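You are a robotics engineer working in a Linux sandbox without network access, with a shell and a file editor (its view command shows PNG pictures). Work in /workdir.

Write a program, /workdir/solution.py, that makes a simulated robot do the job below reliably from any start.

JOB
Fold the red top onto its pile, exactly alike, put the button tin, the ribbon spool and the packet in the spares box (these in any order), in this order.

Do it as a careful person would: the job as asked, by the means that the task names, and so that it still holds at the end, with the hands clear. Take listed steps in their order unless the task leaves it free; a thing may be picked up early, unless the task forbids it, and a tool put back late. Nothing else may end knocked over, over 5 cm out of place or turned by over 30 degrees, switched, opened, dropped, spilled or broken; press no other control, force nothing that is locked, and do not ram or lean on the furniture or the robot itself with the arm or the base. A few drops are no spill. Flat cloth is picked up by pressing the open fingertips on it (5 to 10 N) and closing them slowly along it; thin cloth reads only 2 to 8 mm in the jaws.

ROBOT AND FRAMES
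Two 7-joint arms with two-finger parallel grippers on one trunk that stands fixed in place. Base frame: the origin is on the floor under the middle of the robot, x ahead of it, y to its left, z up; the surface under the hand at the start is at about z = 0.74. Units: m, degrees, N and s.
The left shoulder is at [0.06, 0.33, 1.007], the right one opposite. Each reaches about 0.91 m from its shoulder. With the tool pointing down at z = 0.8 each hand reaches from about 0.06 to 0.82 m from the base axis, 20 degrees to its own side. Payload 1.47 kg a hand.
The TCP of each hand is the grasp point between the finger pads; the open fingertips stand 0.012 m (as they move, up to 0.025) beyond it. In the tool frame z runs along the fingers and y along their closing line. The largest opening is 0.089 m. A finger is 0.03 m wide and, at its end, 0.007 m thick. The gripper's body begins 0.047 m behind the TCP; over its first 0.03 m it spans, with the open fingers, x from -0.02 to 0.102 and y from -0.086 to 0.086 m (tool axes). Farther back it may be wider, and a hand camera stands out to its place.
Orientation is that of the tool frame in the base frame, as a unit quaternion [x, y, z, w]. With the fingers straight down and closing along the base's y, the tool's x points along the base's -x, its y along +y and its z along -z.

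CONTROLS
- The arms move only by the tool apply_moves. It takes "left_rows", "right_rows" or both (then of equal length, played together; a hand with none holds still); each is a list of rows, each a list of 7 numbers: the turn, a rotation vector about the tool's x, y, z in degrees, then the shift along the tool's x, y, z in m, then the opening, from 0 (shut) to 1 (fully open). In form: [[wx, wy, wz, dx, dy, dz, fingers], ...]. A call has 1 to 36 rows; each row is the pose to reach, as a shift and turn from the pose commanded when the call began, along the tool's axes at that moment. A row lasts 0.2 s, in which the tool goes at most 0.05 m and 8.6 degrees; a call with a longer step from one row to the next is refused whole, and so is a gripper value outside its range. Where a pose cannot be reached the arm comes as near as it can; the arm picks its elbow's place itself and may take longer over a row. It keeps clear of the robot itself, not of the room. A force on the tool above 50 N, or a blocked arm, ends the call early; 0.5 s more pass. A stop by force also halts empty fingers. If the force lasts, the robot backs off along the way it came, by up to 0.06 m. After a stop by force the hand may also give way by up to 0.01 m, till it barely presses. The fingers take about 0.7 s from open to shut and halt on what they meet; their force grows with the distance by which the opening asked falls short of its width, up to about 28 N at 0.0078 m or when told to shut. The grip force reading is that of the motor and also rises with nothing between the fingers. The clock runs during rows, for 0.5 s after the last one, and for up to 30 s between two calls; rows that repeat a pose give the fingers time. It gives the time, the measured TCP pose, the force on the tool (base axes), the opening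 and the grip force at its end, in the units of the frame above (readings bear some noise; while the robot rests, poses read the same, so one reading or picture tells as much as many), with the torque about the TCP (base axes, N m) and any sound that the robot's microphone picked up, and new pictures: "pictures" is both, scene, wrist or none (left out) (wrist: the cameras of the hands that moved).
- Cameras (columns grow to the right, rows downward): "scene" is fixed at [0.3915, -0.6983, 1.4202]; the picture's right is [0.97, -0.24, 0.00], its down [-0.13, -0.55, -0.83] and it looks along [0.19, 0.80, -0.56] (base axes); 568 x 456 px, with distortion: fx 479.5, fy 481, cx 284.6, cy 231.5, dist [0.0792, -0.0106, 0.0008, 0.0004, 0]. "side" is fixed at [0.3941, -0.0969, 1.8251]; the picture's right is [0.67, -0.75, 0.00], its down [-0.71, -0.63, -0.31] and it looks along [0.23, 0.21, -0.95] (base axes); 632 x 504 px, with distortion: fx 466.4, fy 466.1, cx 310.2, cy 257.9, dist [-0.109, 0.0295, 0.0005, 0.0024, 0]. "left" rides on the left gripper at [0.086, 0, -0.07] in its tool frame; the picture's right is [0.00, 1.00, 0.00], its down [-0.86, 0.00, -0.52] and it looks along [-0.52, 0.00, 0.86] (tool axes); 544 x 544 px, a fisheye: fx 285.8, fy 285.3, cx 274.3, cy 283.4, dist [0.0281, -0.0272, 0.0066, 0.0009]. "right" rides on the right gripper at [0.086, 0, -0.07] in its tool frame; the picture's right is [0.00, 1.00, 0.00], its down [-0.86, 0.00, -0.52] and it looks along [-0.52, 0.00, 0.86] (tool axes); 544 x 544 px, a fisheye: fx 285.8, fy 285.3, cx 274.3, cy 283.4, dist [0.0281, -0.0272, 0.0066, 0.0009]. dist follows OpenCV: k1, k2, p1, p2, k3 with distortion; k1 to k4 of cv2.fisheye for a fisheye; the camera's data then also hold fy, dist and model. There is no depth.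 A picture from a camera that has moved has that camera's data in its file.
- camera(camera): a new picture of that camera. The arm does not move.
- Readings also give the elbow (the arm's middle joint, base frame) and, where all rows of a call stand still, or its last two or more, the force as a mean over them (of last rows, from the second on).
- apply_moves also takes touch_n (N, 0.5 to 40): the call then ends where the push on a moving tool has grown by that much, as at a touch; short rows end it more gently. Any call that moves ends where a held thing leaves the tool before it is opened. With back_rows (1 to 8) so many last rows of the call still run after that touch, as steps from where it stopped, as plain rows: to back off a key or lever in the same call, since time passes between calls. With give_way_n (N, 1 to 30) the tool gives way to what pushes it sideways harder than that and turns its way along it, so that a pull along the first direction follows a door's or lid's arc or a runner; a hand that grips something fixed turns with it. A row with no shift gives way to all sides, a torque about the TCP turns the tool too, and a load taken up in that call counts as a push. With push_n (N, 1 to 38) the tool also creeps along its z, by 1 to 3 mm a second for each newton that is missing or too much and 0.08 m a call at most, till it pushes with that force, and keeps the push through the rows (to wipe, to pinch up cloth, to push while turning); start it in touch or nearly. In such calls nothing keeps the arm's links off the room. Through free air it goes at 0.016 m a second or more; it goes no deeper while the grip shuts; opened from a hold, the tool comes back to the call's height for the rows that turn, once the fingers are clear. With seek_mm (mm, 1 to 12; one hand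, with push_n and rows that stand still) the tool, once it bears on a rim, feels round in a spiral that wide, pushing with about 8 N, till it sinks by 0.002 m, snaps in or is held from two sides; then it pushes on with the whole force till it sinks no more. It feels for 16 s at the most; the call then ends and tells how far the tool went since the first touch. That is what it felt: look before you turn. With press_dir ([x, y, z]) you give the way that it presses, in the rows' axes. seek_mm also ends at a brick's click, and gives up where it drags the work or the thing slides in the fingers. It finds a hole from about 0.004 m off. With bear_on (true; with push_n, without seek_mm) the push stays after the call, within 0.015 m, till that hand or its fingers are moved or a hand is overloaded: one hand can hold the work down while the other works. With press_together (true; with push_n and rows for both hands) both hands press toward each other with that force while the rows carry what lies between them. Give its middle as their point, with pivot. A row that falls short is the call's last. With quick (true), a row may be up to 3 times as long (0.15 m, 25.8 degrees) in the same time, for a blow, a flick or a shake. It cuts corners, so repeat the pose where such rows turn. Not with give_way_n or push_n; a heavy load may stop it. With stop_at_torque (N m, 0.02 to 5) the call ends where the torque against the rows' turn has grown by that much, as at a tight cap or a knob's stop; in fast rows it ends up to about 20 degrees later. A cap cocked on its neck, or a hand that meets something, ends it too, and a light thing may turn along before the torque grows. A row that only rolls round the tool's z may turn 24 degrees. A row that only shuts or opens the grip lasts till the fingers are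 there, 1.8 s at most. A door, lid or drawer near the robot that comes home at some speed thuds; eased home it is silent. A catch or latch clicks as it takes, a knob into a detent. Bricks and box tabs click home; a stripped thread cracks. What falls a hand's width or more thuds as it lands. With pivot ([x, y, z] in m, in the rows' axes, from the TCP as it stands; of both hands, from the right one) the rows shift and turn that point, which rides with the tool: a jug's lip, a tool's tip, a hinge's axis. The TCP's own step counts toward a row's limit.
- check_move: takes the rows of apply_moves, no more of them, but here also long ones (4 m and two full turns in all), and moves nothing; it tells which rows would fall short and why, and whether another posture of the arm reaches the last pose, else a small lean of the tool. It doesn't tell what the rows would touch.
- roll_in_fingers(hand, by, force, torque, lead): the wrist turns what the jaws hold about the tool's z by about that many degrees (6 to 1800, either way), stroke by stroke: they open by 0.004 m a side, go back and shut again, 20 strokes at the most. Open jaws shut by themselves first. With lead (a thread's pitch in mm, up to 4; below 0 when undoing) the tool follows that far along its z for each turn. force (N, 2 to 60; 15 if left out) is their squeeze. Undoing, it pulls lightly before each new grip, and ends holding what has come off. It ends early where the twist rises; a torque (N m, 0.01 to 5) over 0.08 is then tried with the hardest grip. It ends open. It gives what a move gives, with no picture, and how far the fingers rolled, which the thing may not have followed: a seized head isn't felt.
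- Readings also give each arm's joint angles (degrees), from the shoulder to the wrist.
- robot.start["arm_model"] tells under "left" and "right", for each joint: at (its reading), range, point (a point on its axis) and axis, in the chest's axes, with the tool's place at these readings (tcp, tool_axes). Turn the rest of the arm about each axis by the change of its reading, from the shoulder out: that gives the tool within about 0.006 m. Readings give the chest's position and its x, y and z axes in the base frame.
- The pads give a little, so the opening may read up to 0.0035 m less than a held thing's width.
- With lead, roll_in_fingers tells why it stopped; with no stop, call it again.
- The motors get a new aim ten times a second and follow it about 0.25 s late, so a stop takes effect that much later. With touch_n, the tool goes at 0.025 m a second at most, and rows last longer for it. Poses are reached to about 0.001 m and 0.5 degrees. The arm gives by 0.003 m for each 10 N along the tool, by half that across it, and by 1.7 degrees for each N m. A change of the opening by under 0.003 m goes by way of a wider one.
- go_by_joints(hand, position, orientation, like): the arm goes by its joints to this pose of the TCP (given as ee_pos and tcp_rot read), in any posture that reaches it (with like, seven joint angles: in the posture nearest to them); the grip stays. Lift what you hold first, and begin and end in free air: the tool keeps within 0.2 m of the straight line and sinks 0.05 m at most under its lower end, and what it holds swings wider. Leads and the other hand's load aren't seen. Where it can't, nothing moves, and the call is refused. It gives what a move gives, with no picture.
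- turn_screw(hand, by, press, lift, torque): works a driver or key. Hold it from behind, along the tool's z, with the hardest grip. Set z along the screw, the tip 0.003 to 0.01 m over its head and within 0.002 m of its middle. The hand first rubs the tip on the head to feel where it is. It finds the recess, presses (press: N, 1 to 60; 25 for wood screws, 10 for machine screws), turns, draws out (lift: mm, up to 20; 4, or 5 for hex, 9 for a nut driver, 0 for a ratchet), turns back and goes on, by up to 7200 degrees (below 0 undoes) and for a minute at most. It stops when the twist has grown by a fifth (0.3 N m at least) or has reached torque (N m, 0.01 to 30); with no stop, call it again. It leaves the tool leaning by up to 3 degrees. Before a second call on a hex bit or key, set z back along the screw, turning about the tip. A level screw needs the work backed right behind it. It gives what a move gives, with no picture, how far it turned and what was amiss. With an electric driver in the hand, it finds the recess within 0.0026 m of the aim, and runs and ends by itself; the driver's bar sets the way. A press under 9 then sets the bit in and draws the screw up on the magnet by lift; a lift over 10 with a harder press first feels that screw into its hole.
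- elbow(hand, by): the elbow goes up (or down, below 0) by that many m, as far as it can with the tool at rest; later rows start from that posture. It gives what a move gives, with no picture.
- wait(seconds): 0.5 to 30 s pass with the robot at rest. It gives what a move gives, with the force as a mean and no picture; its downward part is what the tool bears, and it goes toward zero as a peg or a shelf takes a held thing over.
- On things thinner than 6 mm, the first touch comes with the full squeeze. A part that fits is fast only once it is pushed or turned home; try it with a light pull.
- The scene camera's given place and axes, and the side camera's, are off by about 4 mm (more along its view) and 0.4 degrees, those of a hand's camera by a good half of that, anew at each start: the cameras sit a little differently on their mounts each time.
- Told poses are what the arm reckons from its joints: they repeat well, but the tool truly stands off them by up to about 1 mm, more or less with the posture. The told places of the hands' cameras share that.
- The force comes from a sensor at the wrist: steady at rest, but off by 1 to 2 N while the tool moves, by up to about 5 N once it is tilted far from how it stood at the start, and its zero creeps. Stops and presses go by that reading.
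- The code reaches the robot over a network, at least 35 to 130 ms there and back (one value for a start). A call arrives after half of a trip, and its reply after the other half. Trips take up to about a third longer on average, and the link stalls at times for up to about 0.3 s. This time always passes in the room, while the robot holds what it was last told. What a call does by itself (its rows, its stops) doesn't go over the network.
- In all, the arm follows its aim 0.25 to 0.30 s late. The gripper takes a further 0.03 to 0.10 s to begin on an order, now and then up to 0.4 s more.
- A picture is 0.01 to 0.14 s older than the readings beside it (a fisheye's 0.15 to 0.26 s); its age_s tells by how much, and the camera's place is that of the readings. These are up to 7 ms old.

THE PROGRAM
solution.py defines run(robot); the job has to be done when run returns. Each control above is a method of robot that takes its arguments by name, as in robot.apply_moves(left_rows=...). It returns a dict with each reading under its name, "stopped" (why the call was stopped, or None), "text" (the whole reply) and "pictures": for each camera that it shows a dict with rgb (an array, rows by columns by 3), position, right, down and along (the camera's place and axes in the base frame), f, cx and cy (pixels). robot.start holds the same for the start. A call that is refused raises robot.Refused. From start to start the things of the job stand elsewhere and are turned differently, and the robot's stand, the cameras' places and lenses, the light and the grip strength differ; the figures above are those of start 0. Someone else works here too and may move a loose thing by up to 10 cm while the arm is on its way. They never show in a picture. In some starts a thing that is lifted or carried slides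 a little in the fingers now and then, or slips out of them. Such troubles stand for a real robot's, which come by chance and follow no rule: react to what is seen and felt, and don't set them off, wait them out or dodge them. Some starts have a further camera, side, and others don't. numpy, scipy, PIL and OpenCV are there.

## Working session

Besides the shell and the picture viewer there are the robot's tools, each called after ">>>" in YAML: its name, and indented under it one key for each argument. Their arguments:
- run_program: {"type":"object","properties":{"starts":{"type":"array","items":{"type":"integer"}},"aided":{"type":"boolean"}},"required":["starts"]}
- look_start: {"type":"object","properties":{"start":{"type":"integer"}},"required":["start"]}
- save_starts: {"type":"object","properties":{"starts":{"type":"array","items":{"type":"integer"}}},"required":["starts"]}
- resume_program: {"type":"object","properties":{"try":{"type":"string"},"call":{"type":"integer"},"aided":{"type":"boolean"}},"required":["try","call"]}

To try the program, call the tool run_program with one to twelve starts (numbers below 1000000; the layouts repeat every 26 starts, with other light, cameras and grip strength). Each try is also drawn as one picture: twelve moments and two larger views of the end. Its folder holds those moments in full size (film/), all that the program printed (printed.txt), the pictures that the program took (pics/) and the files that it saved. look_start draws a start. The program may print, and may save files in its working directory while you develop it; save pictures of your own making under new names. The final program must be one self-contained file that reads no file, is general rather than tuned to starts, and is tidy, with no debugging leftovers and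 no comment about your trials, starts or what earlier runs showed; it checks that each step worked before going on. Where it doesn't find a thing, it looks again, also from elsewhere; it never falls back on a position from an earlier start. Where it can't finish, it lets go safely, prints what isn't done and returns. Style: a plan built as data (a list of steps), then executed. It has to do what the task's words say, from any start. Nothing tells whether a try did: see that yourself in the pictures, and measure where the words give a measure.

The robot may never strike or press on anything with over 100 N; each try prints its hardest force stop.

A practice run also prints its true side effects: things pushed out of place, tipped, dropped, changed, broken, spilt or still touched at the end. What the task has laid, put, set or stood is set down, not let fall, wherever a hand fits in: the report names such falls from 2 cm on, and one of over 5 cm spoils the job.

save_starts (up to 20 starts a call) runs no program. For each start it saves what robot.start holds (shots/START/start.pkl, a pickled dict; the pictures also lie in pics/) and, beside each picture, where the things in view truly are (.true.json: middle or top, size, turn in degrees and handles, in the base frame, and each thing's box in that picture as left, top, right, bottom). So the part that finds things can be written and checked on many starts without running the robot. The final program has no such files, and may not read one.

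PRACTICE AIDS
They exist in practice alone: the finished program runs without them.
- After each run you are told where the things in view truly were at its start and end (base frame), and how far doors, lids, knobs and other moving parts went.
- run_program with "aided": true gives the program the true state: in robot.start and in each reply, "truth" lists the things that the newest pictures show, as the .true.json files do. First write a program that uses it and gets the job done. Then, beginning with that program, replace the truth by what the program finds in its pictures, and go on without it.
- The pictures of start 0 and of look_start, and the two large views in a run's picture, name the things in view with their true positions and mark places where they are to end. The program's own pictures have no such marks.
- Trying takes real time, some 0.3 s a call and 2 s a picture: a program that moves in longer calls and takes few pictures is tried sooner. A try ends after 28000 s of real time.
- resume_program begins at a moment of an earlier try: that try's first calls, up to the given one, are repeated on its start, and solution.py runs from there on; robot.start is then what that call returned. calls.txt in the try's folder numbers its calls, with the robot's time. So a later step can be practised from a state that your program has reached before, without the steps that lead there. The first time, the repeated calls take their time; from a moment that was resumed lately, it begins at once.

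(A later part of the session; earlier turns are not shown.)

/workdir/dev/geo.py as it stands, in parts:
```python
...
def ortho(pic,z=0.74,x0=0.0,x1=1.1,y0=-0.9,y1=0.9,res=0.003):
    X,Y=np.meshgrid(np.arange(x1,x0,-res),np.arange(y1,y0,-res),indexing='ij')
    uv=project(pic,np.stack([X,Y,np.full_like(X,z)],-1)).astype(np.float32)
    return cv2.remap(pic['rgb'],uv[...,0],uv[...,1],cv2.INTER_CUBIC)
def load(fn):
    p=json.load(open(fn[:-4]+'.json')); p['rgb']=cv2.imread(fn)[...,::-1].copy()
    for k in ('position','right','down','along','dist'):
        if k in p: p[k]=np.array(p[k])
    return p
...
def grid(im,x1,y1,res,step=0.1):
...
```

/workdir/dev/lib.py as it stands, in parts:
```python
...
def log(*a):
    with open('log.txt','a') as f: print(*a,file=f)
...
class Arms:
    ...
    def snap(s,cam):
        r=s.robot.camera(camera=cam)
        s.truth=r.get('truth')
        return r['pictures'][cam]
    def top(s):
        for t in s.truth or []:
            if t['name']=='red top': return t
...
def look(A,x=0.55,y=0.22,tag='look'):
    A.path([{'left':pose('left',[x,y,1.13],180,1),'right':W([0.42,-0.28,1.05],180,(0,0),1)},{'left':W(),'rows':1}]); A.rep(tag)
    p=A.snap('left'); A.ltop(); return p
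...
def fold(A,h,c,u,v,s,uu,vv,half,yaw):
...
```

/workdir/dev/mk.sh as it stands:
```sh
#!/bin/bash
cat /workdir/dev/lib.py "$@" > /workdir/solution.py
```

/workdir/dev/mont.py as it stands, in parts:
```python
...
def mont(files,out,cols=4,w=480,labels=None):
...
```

```bash
cd /workdir; ls; ls dev runs; cat dev/lib.py; cat dev/e5.py
```

```text
dev
pics
runs
shots
solution.py
start0
dev:
a.png
b.png
e1.py
e2.py
e3.py
e4.py
e5.py
geo.py
kin.py
lib.py
mk.sh
mont.py
ov.py

runs:
003_start0
004_start0
004_start1
004_start2
004_start3
005_start0
005_start1
005_start2
005_start3
005_start4
005_start5
005_start6
005_start7
006_start7
007_start0
007_start1
007_start2
007_start3
007_start4
007_start5
007_start6
007_start7
import math, time, json, pickle
import numpy as np, cv2
from scipy.spatial.transform import Rotation as Rot
HANDS=('left','right')
DOWN=Rot.from_quat([0,1,0,0])
TZ=0.74
def log(*a):
    with open('log.txt','a') as f: print(*a,file=f)
def unit(deg): return np.array([math.cos(math.radians(deg)),math.sin(math.radians(deg))])
def heading(v): return math.degrees(math.atan2(v[1],v[0]))
def orient(yaw=0.0,lean=0.0,toward=0.0): return turn_of(yaw,lean*unit(toward))
def turn_of(yaw,lean):
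    return Rot.from_rotvec([lean[1],-lean[0],0],degrees=True)*Rot.from_euler('z',yaw,degrees=True)*DOWN
def tip(g):
    y=0.035465-(1-g)*0.0445
    return 0.012+math.sqrt(0.055**2-y*y)-0.042039
# state: x,y,z of the fingertips, yaw, lean x, lean y, grip
def tcp(s):
    r=turn_of(s[3],s[4:6]); return s[:3]-r.apply([0,0,0.024]),r
def W(p=None,yaw=None,lean=None,g=None):
    s=np.full(7,np.nan)
    if p is not None: s[:3]=[np.nan if v is None else v for v in p]
    if yaw is not None: s[3]=yaw
    if lean is not None: s[4:6]=lean
    if g is not None: s[6]=g
    return s
class Off(Exception): pass
class Arms:
    def __init__(s,robot):
        s.robot=robot; s.last=robot.start; s.s={}; s.t0=time.time(); s.truth=robot.start.get('truth')
        for h in HANDS:
            w=s.last[h+'_gripper_width']
            s.s[h]=W(g=min(1.0,w/0.089) if w>0.015 else 0.0); s.sync(h)
    def sync(s,h):
        r=Rot.from_quat(s.last[h+'_tcp_rot']); z=r.apply([0,0,1]); p=np.array(s.last[h+'_ee_pos'])
        lean=math.degrees(math.acos(np.clip(-z[2],-1,1)))*unit(heading(z))
        yaw=(turn_of(0,lean).inv()*r).as_rotvec(degrees=True)[2]*-1
        sg=1 if h=='left' else -1
        est=heading(p[:2]-[0.06,0.33*sg])+180+sg*s.last[h+'_joint angles'][6]
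        yaw+=360*round((est-yaw)/360)
        s.s[h]=np.r_[p+0.024*z,yaw,lean,s.s[h][6]]
    def rows(s,h,tr):
        p0,r0=tcp(s.s[h]); inv=r0.inv(); out=[]
        for st in tr:
            p,r=tcp(st); out.append([*map(float,(inv*r).as_rotvec(degrees=True)),*map(float,inv.apply(p-p0)),float(np.clip(st[6],0,1))])
        return out
    def play(s,tracks,**kw):
        n=len(next(iter(tracks.values())))
        for a in range(0,n,36):
            k=dict(kw)
            if a+36<n: k.pop('pictures',None)
            args={h+'_rows':s.rows(h,tr[a:a+36]) for h,tr in tracks.items()}
            s.last=s.robot.apply_moves(**args,**k)
            if s.last.get('truth'): s.truth=s.last['truth']
            bad=False
            for h,tr in tracks.items():
                s.s[h]=tr[a:a+36][-1].copy()
                err=np.linalg.norm(tcp(s.s[h])[0]-s.last[h+'_ee_pos'])
                if s.last['stopped'] or 'push_n' in kw or err>0.012:
                    s.sync(h)
                    if 'touch_n' not in kw and 'push_n' not in kw: bad=True
            if bad:
                s.rep('OFF'); log([l for l in s.last['text'].split('\n') if 'joint' in l or not l.startswith(('left_','right_','chest','time'))])
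                log(s.robot.check_move(**{h+'_rows':s.rows(h,tr[a:a+36][-1:]) for h,tr in tracks.items()})['text']); raise Off()
            if s.last['stopped']: break
        return s.last
    def tracks(s,ways,speed=0.22,turn=40.0):
        hands={h for w in ways for h in w if h in HANDS}
        cur={h:s.s[h] for h in hands}; tracks={h:[] for h in hands}
        for w in ways:
            goal={h:np.where(np.isnan(w[h]),cur[h],w[h]) if h in w else cur[h] for h in hands}; n=w.get('rows',1)
            for h in hands:
                d=goal[h]-cur[h]
                n=max(n,math.ceil(np.linalg.norm(d[:3])/(0.2*w.get('speed',speed))-1e-6),math.ceil(math.hypot(abs(d[3])+0.4*np.linalg.norm(d[4:6]),np.linalg.norm(d[4:6]))/(0.2*turn)-1e-6))
            for h in hands: tracks[h]+=[cur[h]+(goal[h]-cur[h])*i/n for i in range(1,n)]+[goal[h]]
            cur=goal
        return tracks
    def path(s,ways,speed=0.22,turn=40.0,**kw): return s.play(s.tracks(ways,speed,turn),**kw)
    def rep(s,tag=''):
        r=s.last
        log(f"[{tag}] t={r['time']:.1f}/{time.time()-s.t0:.0f} {(r['stopped'] or '')[:40]}",*[f"{h[0]}:{np.round(r[h+'_ee_pos'],3).tolist()} F{r[h+'_wrist_force']} w={r[h+'_gripper_width']*1000:.1f} f={r[h+'_finger_force']}".replace(', ',',') for h in HANDS])
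    def snap(s,cam):
        r=s.robot.camera(camera=cam)
        s.truth=r.get('truth')
        return r['pictures'][cam]
    def top(s):
        for t in s.truth or []:
            if t['name']=='red top': return t
    def ltop(s):
        t=s.top()
        if t: log('  top',t['own_corners'],'neck',t['neck'],'open',t['lies_open'],'z',t['top_z'])
    def home(s,h,st):
        p,r=tcp(st); sg=1 if h=='left' else -1
        hd=heading(p[:2]-[0.06,0.33*sg])
        s.last=s.robot.go_by_joints(hand=h,position=p.tolist(),orientation=r.as_quat().tolist(),like=[-sg*hd,-10,0,110,0,80,sg*(st[3]-180-hd)])
        s.sync(h)
def low(lean,yaw,g):
    """height of the nominal tip point over the lowest fingertip corner"""
    r=turn_of(yaw,lean)
    return -min(r.apply([a*0.011,b*(g*0.0445+0.004),tip(g)-0.024])[2] for a in(-1,1) for b in (-1,1))
SH={'left':np.array([0.06,0.33,1.007]),'right':np.array([0.06,-0.33,1.007])}
def wrist_dist(h,st):
    p,r=tcp(st); z=r.apply([0,0,1]); d=p-0.247*z-SH[h]; a=d@z
    return math.hypot(a,np.linalg.norm(d-a*z)-0.076)
def pose(h,p,yaw,g=None,level=True,pitch=0):
    d=unit(yaw) if level else unit(heading(np.array(p[:2])-SH[h][:2]))
    if d@(np.array(p[:2])-SH[h][:2])<0: d=-d
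    def cost(l):
        w=wrist_dist(h,W(p,yaw,l*d,0)); return abs(l-pitch)+3000*max(0,w-0.615)+600*max(0,0.28-w)
    return W(p,yaw,min(range(-35,56,2),key=cost)*d if cost(pitch)>0 else pitch*d,g)
def pinch(A,goal,g=0.5,push=6,rows=1):
    """goal: hand -> (xy,yaw,pitch)"""
    S={h:pose(h,[*v[0],TZ],v[1],g,pitch=v[2]) for h,v in goal.items()}
    z={h:TZ+low(S[h][4:6],S[h][3],g) for h in S}
    def at(dz): return {h:np.r_[S[h][:2],z[h]+dz,S[h][3:]] for h in S}
    A.path([at(0.09),at(0.02),{**at(0.004),'rows':2}]); A.rep('near')
    A.path([{'rows':3,**{h:W() for h in S}},{'rows':rows,**{h:W(g=0) for h in S}}],push_n=push); A.rep('shut')
def release(A,hands,g=0.45,up=0.1):
    A.path([{h:W(g=g) for h in hands},{h:W([None,None,A.s[h][2]+up]) for h in hands}]); A.rep('open')
def look(A,x=0.55,y=0.22,tag='look'):
    A.path([{'left':pose('left',[x,y,1.13],180,1),'right':W([0.42,-0.28,1.05],180,(0,0),1)},{'left':W(),'rows':1}]); A.rep(tag)
    p=A.snap('left'); A.ltop(); return p
def run(robot):
    import traceback
    try: main(Arms(robot))
    except Exception: log(traceback.format_exc()[-500:]); print('failed')
def nip(A,goal,g=0.5,push=6,z0=TZ,dz=0.004,via=0.09):
    """goal: hand -> (anchor xy, outward unit or None, yaw); the inner finger stays on the anchor"""
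    S={h:pose(h,[*(v[0]+(0 if v[1] is None else v[1]*g*0.0445)),z0],v[2],g,level=None) for h,v in goal.items()}
    z={h:z0+low(S[h][4:6],S[h][3],g) for h in S}
    def at(dz): return {h:np.r_[S[h][:2],z[h]+dz,S[h][3:]] for h in S}
    A.path([{h:pose(h,[*S[h][:2],z0+via],S[h][3],g,level=None) for h in S},at(dz+0.016),{**at(dz),'rows':2}]); A.rep('near')
    k={'push_n':push} if push else {}
    A.path([{'rows':3 if push else 1,**{h:W() for h in S}},{'rows':5,**{h:W([*goal[h][0],None],g=0) for h in S}}],**k); A.rep('shut')
_pose=pose
def pose(h,p,yaw,g=None,level=True,pitch=0,extra=(0,0)):
    """level None: lean about the closing line first, radially only for the rest"""
    if level is True: return _pose(h,p,yaw,g,True,pitch)
    rad=unit(heading(np.array(p[:2])-SH[h][:2])); e=unit(yaw); c=unit(yaw+90)
    d=rad if level is False else e*(e@rad)+0.15*c*(c@rad)
    d=d/np.linalg.norm(d); extra=np.array(extra,float)
    def cost(l):
        w=wrist_dist(h,W(p,yaw,l*d+extra,0)); return abs(l)+3000*max(0,w-0.625)+(600*max(0,0.26-w) if level is False else 0)
    return W(p,yaw,extra+(min(range(-30,50,2),key=cost)*d if cost(0)>0 else 0),g)
def stage1(A,T,yc,face,radial):
    P={'right':np.array(T['own_corners'][2][:2]),'left':np.array(T['own_corners'][3][:2])}
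    a=heading(P['right']-P['left']); P['left']-=unit(a)*0.008
    yaw={'left':a+(270 if radial else 135),'right':a+(270 if radial else 180)}
    A.path([{'right':pose('right',[*P['right'],0.9],yaw['right'],0.5),'left':W([P['left'][0]+0.05,0.3,0.95],yaw['left'],None,0.5)},{'left':W([*P['left'],0.88])}]); A.rep('above')
    pinch(A,{'left':(P['left'],yaw['left'],10 if radial else 20),'right':(P['right'],yaw['right'],0)})
    mid=(P['left']+P['right'])/2
    if not radial: yaw['left']+=30
    def both(c,z,w,b): return {h:pose(h,[*(np.array(c)+s*w*unit(b)),z],yaw[h]+b-a-180,level=False) for h,s in(('left',1),('right',-1))}
    x0=0.6 if face=='down' else 0.36
    A.path([{h:pose(h,[*P[h],0.85],A.s[h][3],level=False,extra=A.s[h][4:6]) for h in HANDS},both(mid,0.97,0.13,a+165),both([0.45,0.15],1.05,0.17,135),both([x0,yc],1.07,0.22,90)]); A.rep('up')
    for w in (0.235,0.245,0.255,0.265):
        r=A.path([both([x0,yc],1.07,w,90)])
        if r['right_wrist_force'][1]-r['left_wrist_force'][1]>3: break
    A.rep(w)
    def B(x,z): return both([x,yc],z,w-0.004,90)
    if face=='down': A.path([B(0.72,1.05),B(0.71,1.0),B(0.52,0.80),B(0.43,0.755)])
    else: A.path([B(0.31,1.05),B(0.32,1.0),B(0.51,0.80),B(0.60,0.755)])
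    A.rep('laid'); release(A,HANDS); look(A,y=yc)
def frame(T):
    L,R=[np.array(p[:2]) for p in T['own_corners'][:2]]
    v=(L-R)/np.linalg.norm(L-R); return L,R,np.array([v[1],-v[0]]),v
def stage2(A,yc,face,shake):
    L,R,u,v=frame(A.top()); s=1 if face=='down' else -1
    nip(A,{'left':(L-s*u*0.03-v*0.02,s*u,270),'right':(R-s*u*0.03+v*0.02,s*u,270)})
    w=np.linalg.norm(A.s['left'][:2]-A.s['right'][:2])/2; m=(L+R)/2
    def B(x,z,y=yc): return {h:pose(h,[x,y+k*w,z],270,level=False) for h,k in(('left',1),('right',-1))}
    A.path([B(m[0]-s*0.04,0.85,m[1]),B(0.48,1.1,m[1]),B(0.46,1.2),B(0.38,1.2)],pictures='scene'); A.rep('up'); A.ltop()
    if shake:
        A.path([B(0.38,1.27),B(0.38,1.17)]*3+[B(0.38,1.2)],speed=0.7,quick=True,pictures='scene'); A.rep('shaken'); A.ltop()
    A.path([B(0.33,1.15),B(0.38,1.05),B(0.60,0.82),B(0.69,0.755)]); A.rep('laid')
    release(A,HANDS); look(A,y=yc)
def flip(A,hands,dz,push):
    T=A.top(); L,R,u,v=frame(T); n=np.array(T['neck'][:2])
    if hands==1: G={'left':(n+v*0.055-u*0.025,u,270)}
    else: G={'left':(n+v*0.09-u*0.04,u,270),'right':(n-v*0.09-u*0.04,u,90)}
    if hands==2: A.path([{h:pose(h,[*G[h][0],0.93],G[h][2]) for h in G}])
    nip(A,G,dz=dz,push=push)
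    def B(d,z): return {h:pose(h,[*(G[h][0]-u*d),TZ+z],G[h][2],level=False) for h in G}
    A.path([B(0.02,0.05),B(0.08,0.08),B(0.14,0.05),B(0.17,0.012)],pictures='scene'); A.rep('flipped')
    release(A,list(G)); look(A)
def fold(A,h,c,u,v,s,uu,vv,half,yaw):
    o=s*v; base=c+u*uu
    nip(A,{h:(base+o*vv,o,yaw)})
    r=vv-half; ways=[]
    for t in (30,60,90,120,150,180):
        t_=math.radians(t)
        ways.append({h:pose(h,[*(base+o*(half+r*math.cos(t_))),TZ+0.008+0.012*t/180+0.85*r*math.sin(t_)],yaw,level=False,extra=o*35*t/180)})
    A.path(ways); A.rep('folded')
    A.path([{h:W(g=0.3)},{h:W(A.s[h][:3]+[*(-o*0.03),0.03])},{h:W([None,None,0.88])}]); A.rep('open')
def sides(A,yc):
    T=A.top(); L,R,u,v=frame(T); n=np.array(T['neck'][:2]); u=(L+R)/2-n; ln=np.linalg.norm(u); u/=ln; v=np.array([-u[1],u[0]])
    if ln<0.37: return
    for s,k in((-1,2),(1,3)):
        t=np.array(T['own_corners'][k][:2])-n; vv=abs(t@v)
        yaw=180+heading(u)
        fold(A,'left',n,u,v,s,0.125 if vv>0.22 else 0.1,max(vv-0.045,0.165),0.092,yaw)
        if s<0: look(A,y=yc)
        fold(A,'left',n,u,v,s,ln-0.035,0.1575-0.025,0.088,yaw); look(A,y=yc)
    return n,u,v,ln
def stack(A,n,u,v,ln,pile):
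    G={'left':(n+u*0.04+v*0.075,-u,270+heading(u)),'right':(n+u*0.04-v*0.075,-u,90+heading(u))}
    sg={'left':1,'right':-1}
    global pose
    p0=pose
    def pose(h,p,yaw,g=None,level=True,extra=(0,0)): return p0(h,p,yaw,g,level,extra=np.array(extra)-sg[h]*v*12)
    A.path([{h:pose(h,[*(G[h][0]+sg[h]*v*0.05),0.93],G[h][2],level=None) for h in G}])
    nip(A,G)
    def B(c,z,pitch=0): return {h:pose(h,[c[0],c[1]+sg[h]*0.075,z],180+90*sg[h],level=False,extra=(-pitch,0)) for h in HANDS}
    px,py=pile['centre'][:2]; top=0.811; hang=ln-0.035; xf=px-0.115; xh=xf+0.17; up=0.229-0.035
    A.path([B(n+u*0.06,0.85),B(n+u*0.14,1.0),B(n+u*0.2,1.13),B(n+u*0.16,1.22)],pictures='scene'); A.rep('hang'); A.ltop()
    A.path([B([xh,py],top+hang+0.03)],speed=0.18,pictures='scene'); A.rep('over'); A.ltop()
    A.path([B([xh,py],top+hang),B([xh-0.05,py],top+hang-0.03),B([xf,py],top+up)],speed=0.12,pictures='both'); A.rep('knee'); A.ltop()
    A.path([B([xf+up*math.sin(t),py],top+0.025+(up-0.03)*math.cos(t),20*t/1.57) for t in (0.4,0.8,1.2,1.57)],speed=0.12,pictures='scene'); A.rep('down'); A.ltop()
    A.path([{h:W(g=0.3) for h in HANDS},B([xf+up+0.03,py],top+0.06,20),B([xf+up+0.03,py],top+0.12,10)])
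    A.path([{'left':W([0.45,0.2,1.05],200,(0,0)),'right':pose('right',[px+0.05,py,1.03],180,1,level=False)}],pictures='both'); A.ltop()
def main(A):
    T=A.top(); pile=max([t for t in A.truth if t['name']=='folded red top'],key=lambda t:t['centre'][2])
    c=np.array(T['centre']); var={368:0,404:1,399:2,403:3,480:4,401:5,425:6,421:7}[round(c[0]*1000)]
    yc=(0.43 if var in(4,6) else 0.52)-0.275
    A.home('right',W([0.42,-0.28,1.05],180,(0,0),1)); A.home('left',W([0.42,0.28,1.05],180,(0,0),1))
    face='up' if var in(4,5,6,7) else 'down'
    stage1(A,T,yc,face,var in(0,4,6))
    if var==0: flip(A,1,0.006,0)
    elif var==1: flip(A,1,0.006,3)
    elif var==2: flip(A,2,0.0045,0)
    else: stage2(A,yc,face,var in(6,7))
    F=sides(A,yc)
    if F: stack(A,*F,pile)
```

```bash
cd /workdir; cat dev/geo.py dev/ov.py dev/mont.py; ls runs/007_start*/ runs/007_start3/pics
```

```text
import numpy as np, cv2, json, pickle, glob
def project(pic, P):
    P=np.asarray(P,float); d=P-np.asarray(pic['position'])
    x=d@np.asarray(pic['right']); y=d@np.asarray(pic['down']); z=d@np.asarray(pic['along'])
    k=np.asarray(pic.get('dist',np.zeros(5))); fy=pic.get('fy',pic['f'])
    if pic.get('model')=='fisheye':
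        r=np.hypot(x,y)+1e-12; t=np.arctan2(r,z); t2=t*t
        td=t*(1+t2*(k[0]+t2*(k[1]+t2*(k[2]+t2*k[3]))))
        u,v=td*x/r,td*y/r; ok=t<1.2
    else:
        ok=z>0.05; z=np.where(ok,z,1); a,b=x/z,y/z; r2=a*a+b*b; ok&=r2<1.2
        g=1+r2*(k[0]+r2*(k[1]+r2*k[4]))
        u=a*g+2*k[2]*a*b+k[3]*(r2+2*a*a); v=b*g+k[2]*(r2+2*b*b)+2*k[3]*a*b
    return np.stack([np.where(ok,pic['f']*u+pic['cx'],-9),np.where(ok,fy*v+pic['cy'],-9)],-1)
def ortho(pic,z=0.74,x0=0.0,x1=1.1,y0=-0.9,y1=0.9,res=0.003):
    X,Y=np.meshgrid(np.arange(x1,x0,-res),np.arange(y1,y0,-res),indexing='ij')
    uv=project(pic,np.stack([X,Y,np.full_like(X,z)],-1)).astype(np.float32)
    return cv2.remap(pic['rgb'],uv[...,0],uv[...,1],cv2.INTER_CUBIC)
def load(fn):
    p=json.load(open(fn[:-4]+'.json')); p['rgb']=cv2.imread(fn)[...,::-1].copy()
    for k in ('position','right','down','along','dist'):
        if k in p: p[k]=np.array(p[k])
    return p
def truth(s):
    T={}
    for f in sorted(glob.glob(f'/workdir/shots/{s}/pics/*.true.json')):
        for t in json.load(open(f))['things']:
            T[(t['name'],str(t.get('centre')))]=t
    return list(T.values())
def start(s): return pickle.load(open(f'/workdir/shots/{s}/start.pkl','rb'))
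def grid(im,x1,y1,res,step=0.1):
    im=np.ascontiguousarray(im)
    for x in np.arange(-1,1.5,step):
        r=int(round((x1-x)/res))
        if 0<=r<im.shape[0]: im[r,::4]=(255,255,0); cv2.putText(im,'%.2g'%round(x,2),(0,r),0,0.35,(255,255,0))
    for y in np.arange(-1,1.5,step):
        c=int(round((y1-y)/res))
        if 0<=c<im.shape[1]: im[::4,c]=(255,255,0); cv2.putText(im,'%.2g'%round(y,2),(c,im.shape[0]-3),0,0.3,(255,255,0))
    return im
import sys
from geo import *; from mont import mont
cols=int(sys.argv[1]); w=int(sys.argv[2]); res=0.8/w
mont([grid(ortho(load(f),z=0.745,x0=0.15,x1=0.8,y0=-0.2,y1=0.6,res=res)[...,::-1],0.8,0.6,res) for f in sys.argv[3:]],'/workdir/dev/a.png',cols,w,[f[-30:] for f in sys.argv[3:]])
import sys,cv2,numpy as np
def mont(files,out,cols=4,w=480,labels=None):
    ims=[]
    for i,f in enumerate(files):
        im=cv2.imread(f) if isinstance(f,str) else f
        if im is None: im=np.zeros((100,100,3),np.uint8)
        s=w/im.shape[1]; im=cv2.resize(im,None,fx=s,fy=s,interpolation=cv2.INTER_AREA if s<1 else cv2.INTER_CUBIC)
        lab=labels[i] if labels else (f[-28:] if isinstance(f,str) else str(i))
        cv2.putText(im,lab,(3,14),0,0.45,(0,255,255),1,cv2.LINE_AA)
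        ims.append(im)
    h=max(i.shape[0] for i in ims); w=max(i.shape[1] for i in ims)
    rows=(len(ims)+cols-1)//cols
    M=np.zeros((rows*h,cols*w,3),np.uint8)
    for i,im in enumerate(ims): M[i//cols*h:i//cols*h+im.shape[0],i%cols*w:i%cols*w+im.shape[1]]=im
    cv2.imwrite(out,M)
if __name__=='__main__':
    mont(sys.argv[4:],sys.argv[1],int(sys.argv[2]),int(sys.argv[3]))
runs/007_start0/:
calls.txt
film
film.png
log.txt
pics
printed.txt
solution.py

runs/007_start1/:
calls.txt
film
film.png
log.txt
pics
printed.txt
solution.py

runs/007_start2/:
calls.txt
film
film.png
log.txt
pics
printed.txt
solution.py

runs/007_start3/:
calls.txt
film
film.png
log.txt
pics
printed.txt
solution.py

runs/007_start3/pics:
000_left.json
000_left.png
000_right.json
000_right.png
000_scene.json
000_scene.png
000_side.json
000_side.png
015_left.json
015_left.png
019_scene.json
019_scene.png
024_left.json
024_left.png

runs/007_start4/:
calls.txt
film
film.png
log.txt
pics
printed.txt
solution.py

runs/007_start5/:
calls.txt
film
film.png
log.txt
pics
printed.txt
solution.py

runs/007_start6/:
calls.txt
film
film.png
log.txt
pics
printed.txt
solution.py

runs/007_start7/:
calls.txt
film
film.png
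log.txt
pics
printed.txt
solution.py
```

```bash
cd /workdir/dev; F=$(for s in 0 1 2 3 5 6 7; do ls ../runs/007_start$s/pics/*_left.png | grep -v 000_; done); echo $F; python ov.py 4 400 $F
```

```text
../runs/007_start0/pics/016_left.png ../runs/007_start0/pics/024_left.png ../runs/007_start1/pics/017_left.png ../runs/007_start1/pics/025_left.png ../runs/007_start2/pics/015_left.png ../runs/007_start2/pics/024_left.png ../runs/007_start3/pics/015_left.png ../runs/007_start3/pics/024_left.png ../runs/007_start5/pics/015_left.png ../runs/007_start5/pics/024_left.png ../runs/007_start6/pics/015_left.png ../runs/007_start6/pics/025_left.png ../runs/007_start7/pics/016_left.png ../runs/007_start7/pics/026_left.png
```

View /workdir/dev/a.png

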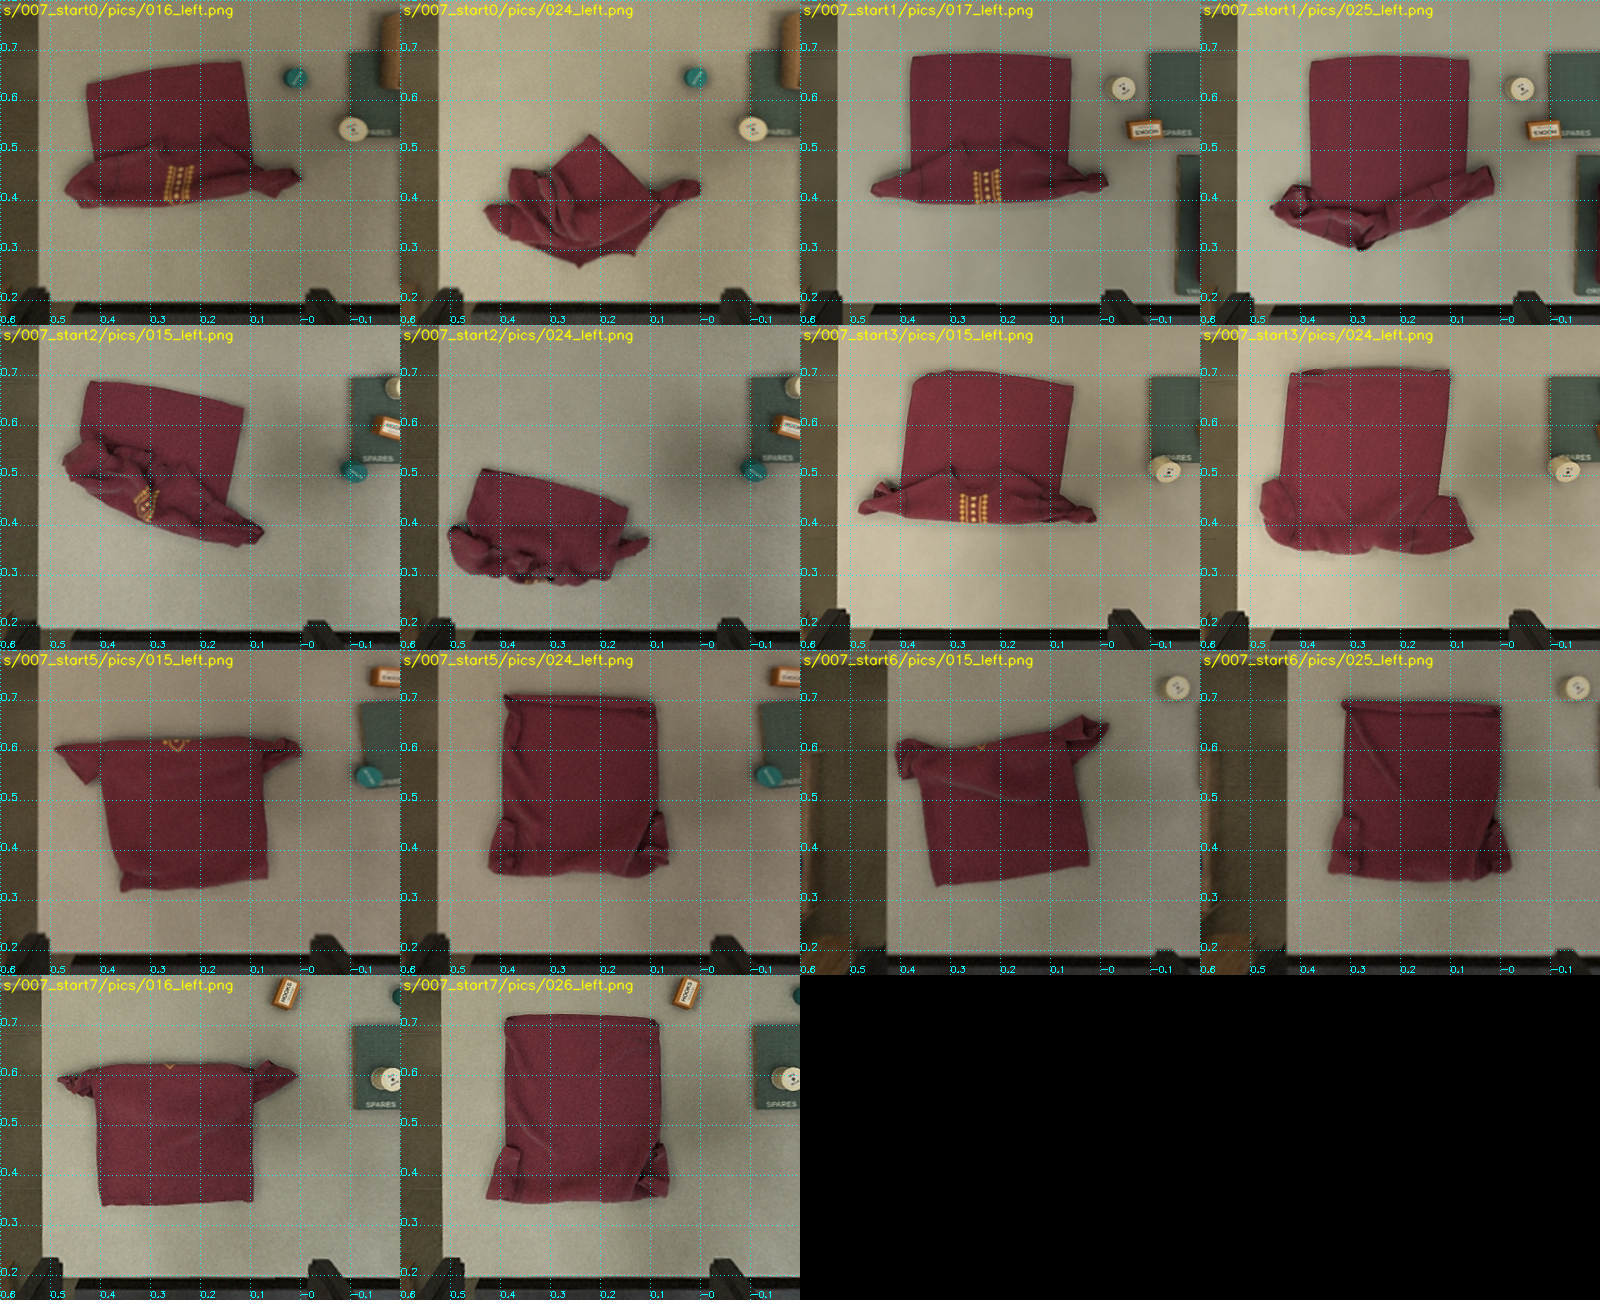

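View /workdir/start0/pics/000_scene.png

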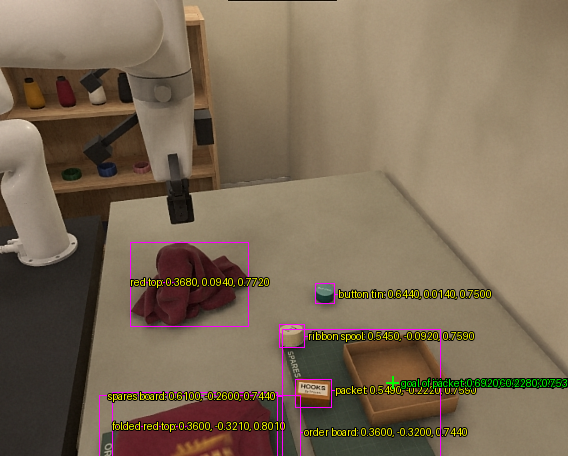

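```bash
cd /workdir/dev; ls ../runs/006_start7/pics; tail -5 ../runs/006_start7/calls.txt | cut -c1-200; tail -3 ../runs/006_start7/log.txt; python - <<'E'
from geo import *; from mont import mont
import glob
f=sorted(glob.glob('../runs/006_start7/pics/*_left.png'))[-1]
a=grid(ortho(load(f),z=0.745,x0=0.25,x1=0.8,y0=-0.05,y1=0.55,res=0.001)[...,::-1],0.8,0.55,0.001)
L=[a]+sorted(glob.glob('../runs/007_start[357]/pics/0[12]*_scene.png'))+sorted(glob.glob('../runs/006_start7/pics/*_scene.png'))[1:2]
mont(L,'a.png',3,568)
E
cat ../runs/007_start3/log.txt | cut -c1-220
```

```text
017_left.json
017_left.png
017_right.json
017_right.png
017_scene.json
017_scene.png
022_left.json
022_left.png
027_scene.json
027_scene.png
028_scene.json
028_scene.png
032_left.json
032_left.png
19 59.1 s apply_moves
20 63.8 s apply_moves
21 65.8 s apply_moves
22 70.1 s apply_moves
23 70.2 s camera
[open] t=65.8/132  l:[0.719,0.378,0.874] F[0.0,0.0,-0.2] w=40.0 f=0.1 r:[0.711,0.098,0.868] F[-0.2,-1.2,-2.7] w=40.0 f=0.1
[look] t=70.1/136  l:[0.552,0.222,1.151] F[0.1,0.1,0.5] w=88.8 f=0.0 r:[0.418,-0.28,1.071] F[0.0,-0.3,0.3] w=88.8 f=0.1
  top [[0.743, 0.385, 0.742], [0.739, 0.082, 0.746], [0.447, 0.056, 0.747], [0.436, 0.384, 0.75]] neck [0.327, 0.237, 0.742] open 0.89 z 0.774
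[above] t=12.3/15  l:[0.321,-0.008,0.904] F[0.1,-0.3,0.0] w=44.0 f=0.1 r:[0.5,0.103,0.925] F[-0.3,0.1,0.2] w=44.0 f=0.0
[near] t=15.1/54  l:[0.313,-0.007,0.77] F[-0.3,-0.3,0.1] w=44.0 f=0.1 r:[0.501,0.104,0.769] F[0.1,0.3,0.4] w=44.0 f=0.1
[shut] t=17.9/127  l:[0.314,-0.008,0.769] F[0.2,0.7,6.7] w=3.1 f=22.9 r:[0.502,0.106,0.768] F[-0.5,0.9,5.3] w=4.3 f=23.4
[up] t=23.3/252  l:[0.599,0.468,1.088] F[-0.7,-0.7,-0.9] w=3.1 f=22.9 r:[0.598,0.022,1.09] F[-0.1,0.7,-0.4] w=4.0 f=23.1
[0.235] t=24.1/271  l:[0.599,0.481,1.089] F[0.2,-2.0,-0.5] w=3.1 f=23.0 r:[0.598,0.008,1.09] F[-0.1,1.7,-0.2] w=4.0 f=23.2
[laid] t=27.8/350  l:[0.429,0.476,0.775] F[0.5,-1.1,1.1] w=3.1 f=23.1 r:[0.429,0.012,0.776] F[0.2,0.8,0.3] w=4.0 f=22.6
[open] t=29.6/381  l:[0.429,0.477,0.874] F[0.3,0.2,-0.2] w=40.0 f=0.0 r:[0.429,0.012,0.876] F[0.0,0.1,-0.1] w=40.0 f=0.2
[look] t=33.4/390  l:[0.549,0.247,1.15] F[-0.3,-0.8,-0.4] w=88.3 f=0.1 r:[0.419,-0.281,1.072] F[0.0,0.1,0.2] w=88.7 f=0.1
  top [[0.682, 0.345, 0.741], [0.677, 0.053, 0.744], [0.419, 0.022, 0.749], [0.433, 0.459, 0.748]] neck [0.51, 0.245, 0.746] open 0.67 z 0.773
[near] t=37.4/408  l:[0.674,0.326,0.766] F[-0.8,0.2,4.6] w=45.3 f=0.4 r:[0.669,0.066,0.768] F[-1.1,-0.6,4.6] w=45.3 f=0.9
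[shut] t=39.6/448  l:[0.653,0.326,0.768] F[1.7,-0.4,5.1] w=4.3 f=14.1 r:[0.648,0.068,0.768] F[0.9,0.3,5.0] w=3.1 f=5.2
[up] t=43.2/508  l:[0.379,0.371,1.221] F[-0.4,-0.6,-0.9] w=4.3 f=14.3 r:[0.379,0.115,1.22] F[-0.4,0.6,-0.6] w=3.1 f=4.7
  top [[0.379, 0.397, 1.194], [0.381, 0.104, 1.196], [0.373, 0.073, 0.873], [0.354, 0.432, 0.932]] neck [0.361, 0.301, 0.817] open 0.17 z 1.217
[laid] t=47.2/565  l:[0.687,0.373,0.775] F[-0.3,-0.4,0.0] w=4.3 f=13.4 r:[0.683,0.112,0.773] F[-0.2,0.2,0.0] w=3.1 f=5.1
[open] t=49.9/586  l:[0.688,0.372,0.874] F[0.0,-0.3,-0.1] w=39.7 f=0.1 r:[0.684,0.113,0.873] F[-0.1,-0.2,-0.1] w=40.0 f=0.1
[look] t=53.3/591  l:[0.549,0.244,1.15] F[0.6,-0.2,0.1] w=88.7 f=0.1 r:[0.42,-0.28,1.072] F[0.3,0.5,0.2] w=88.7 f=0.0
  top [[0.686, 0.4, 0.747], [0.71, 0.101, 0.745], [0.375, 0.068, 0.753], [0.441, 0.433, 0.752]] neck [0.35, 0.287, 0.743] open 0.83 z 0.783
```

View /workdir/dev/a.png

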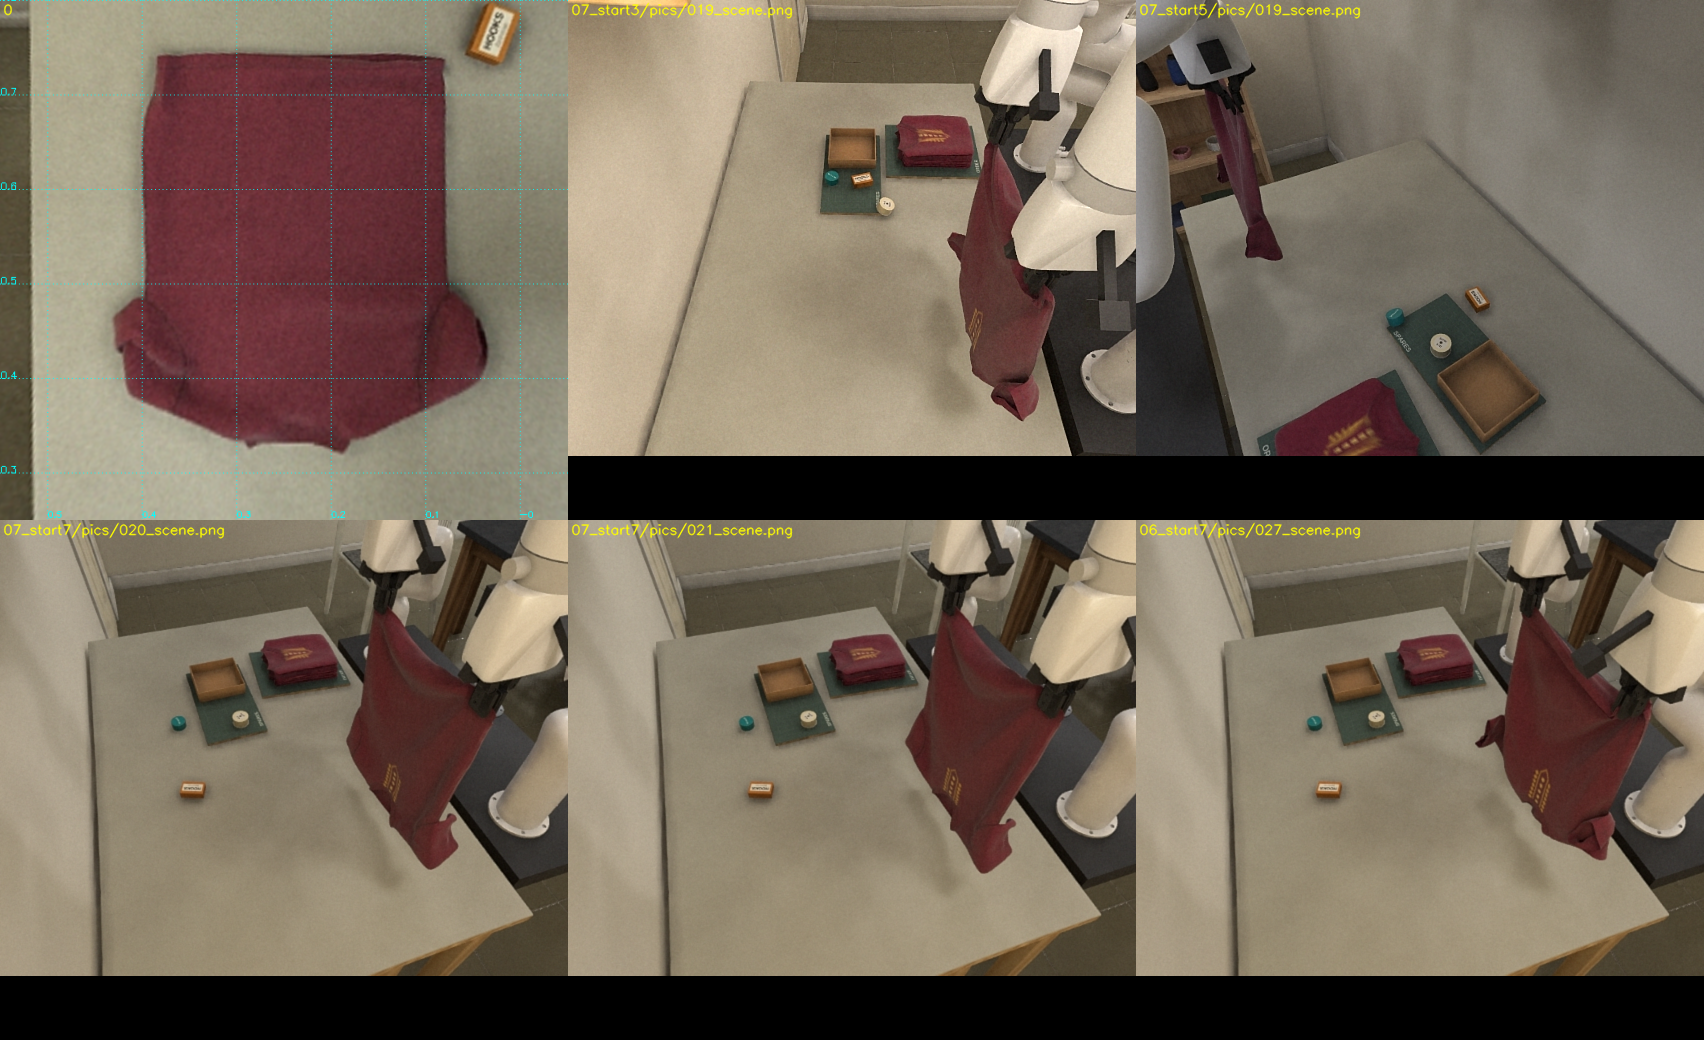

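```bash
cd /workdir/dev; cat > e6.py <<'E'
def main(A):
    A.snap('left'); A.snap('scene'); pile=max([t for t in A.truth if t['name']=='folded red top'],key=lambda t:t['centre'][2]); log(pile)
    n=np.array([0.327,0.2385]); u=np.array([1.,0]); v=np.array([0,1.]); ln=0.414
    fold(A,'left',n,u,v,-1,0.2,0.1575-0.022,0.090,180); look(A,y=0.24); A.snap('scene')
    fold(A,'left',n,u,v,1,0.115,0.17,0.090,180); look(A,y=0.24); A.snap('scene')
    T=A.top(); L=np.array(T['own_corners'][0][:2])
    if L[1]>0.35:
        fold(A,'left',n,u,v,1,L[0]-n[0]-0.035,L[1]-n[1]-0.022,0.090,180); look(A,y=0.24); A.snap('scene')
E
./mk.sh e6.py
```

```text
(no output)
```

>>> resume_program:
  try: "006_start7"
  call: 22
  aided: true

```text
start 7: the program ran to its end; ended at 105 s after 23 calls; force stops 0; side effects: none; picture: runs/008_start7/film.png
truly, at the start (base frame, m): red top middle [0.421, 0.094, 0.772], its own corners (two of the hem, then the upper outer ends) [[0.414, 0.015, 0.741], [0.417, 0.088, 0.741], [0.526, 0.128, 0.741], [0.337, 0.052, 0.741]], the middle of its top edge [0.456, 0.174, 0.745], 20% lying open; button tin middle [0.76, -0.208, 0.75], turned 102.0 degrees; spares box top [0.618, -0.347, 0.753], turned -89.0 degrees; ribbon spool middle [0.594, -0.159, 0.761], turned 117.0 degrees; packet middle [0.764, 0.033, 0.75], turned -21.0 degrees; folded red top middle [0.356, -0.349, 0.801], turned -95.0 degrees; folded red top middle [0.362, -0.347, 0.78], turned -94.0 degrees; folded red top middle [0.356, -0.355, 0.759], turned -96.0 degrees
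truly, at the end (base frame, m): red top middle [0.522, 0.228, 0.749], its own corners (two of the hem, then the upper outer ends) [[0.7, 0.393, 0.742], [0.708, 0.086, 0.742], [0.499, 0.105, 0.747], [0.432, 0.266, 0.762]], the middle of its top edge [0.327, 0.236, 0.742], 62% lying open; button tin middle [0.76, -0.208, 0.75], turned 102.0 degrees; spares box top [0.618, -0.347, 0.753], turned -89.0 degrees; ribbon spool middle [0.594, -0.159, 0.761], turned 117.0 degrees; packet middle [0.764, 0.033, 0.75], turned -21.0 degrees; folded red top middle [0.356, -0.349, 0.801], turned -95.0 degrees; folded red top middle [0.362, -0.347, 0.78], turned -94.0 degrees; folded red top middle [0.356, -0.355, 0.759], turned -96.0 degrees; order board middle [0.356, -0.348, 0.744], turned -95.0 degrees; spares box middle [0.618, -0.347, 0.766], turned -89.0 degrees; spares board middle [0.617, -0.267, 0.744], turned -89.0 degrees
```

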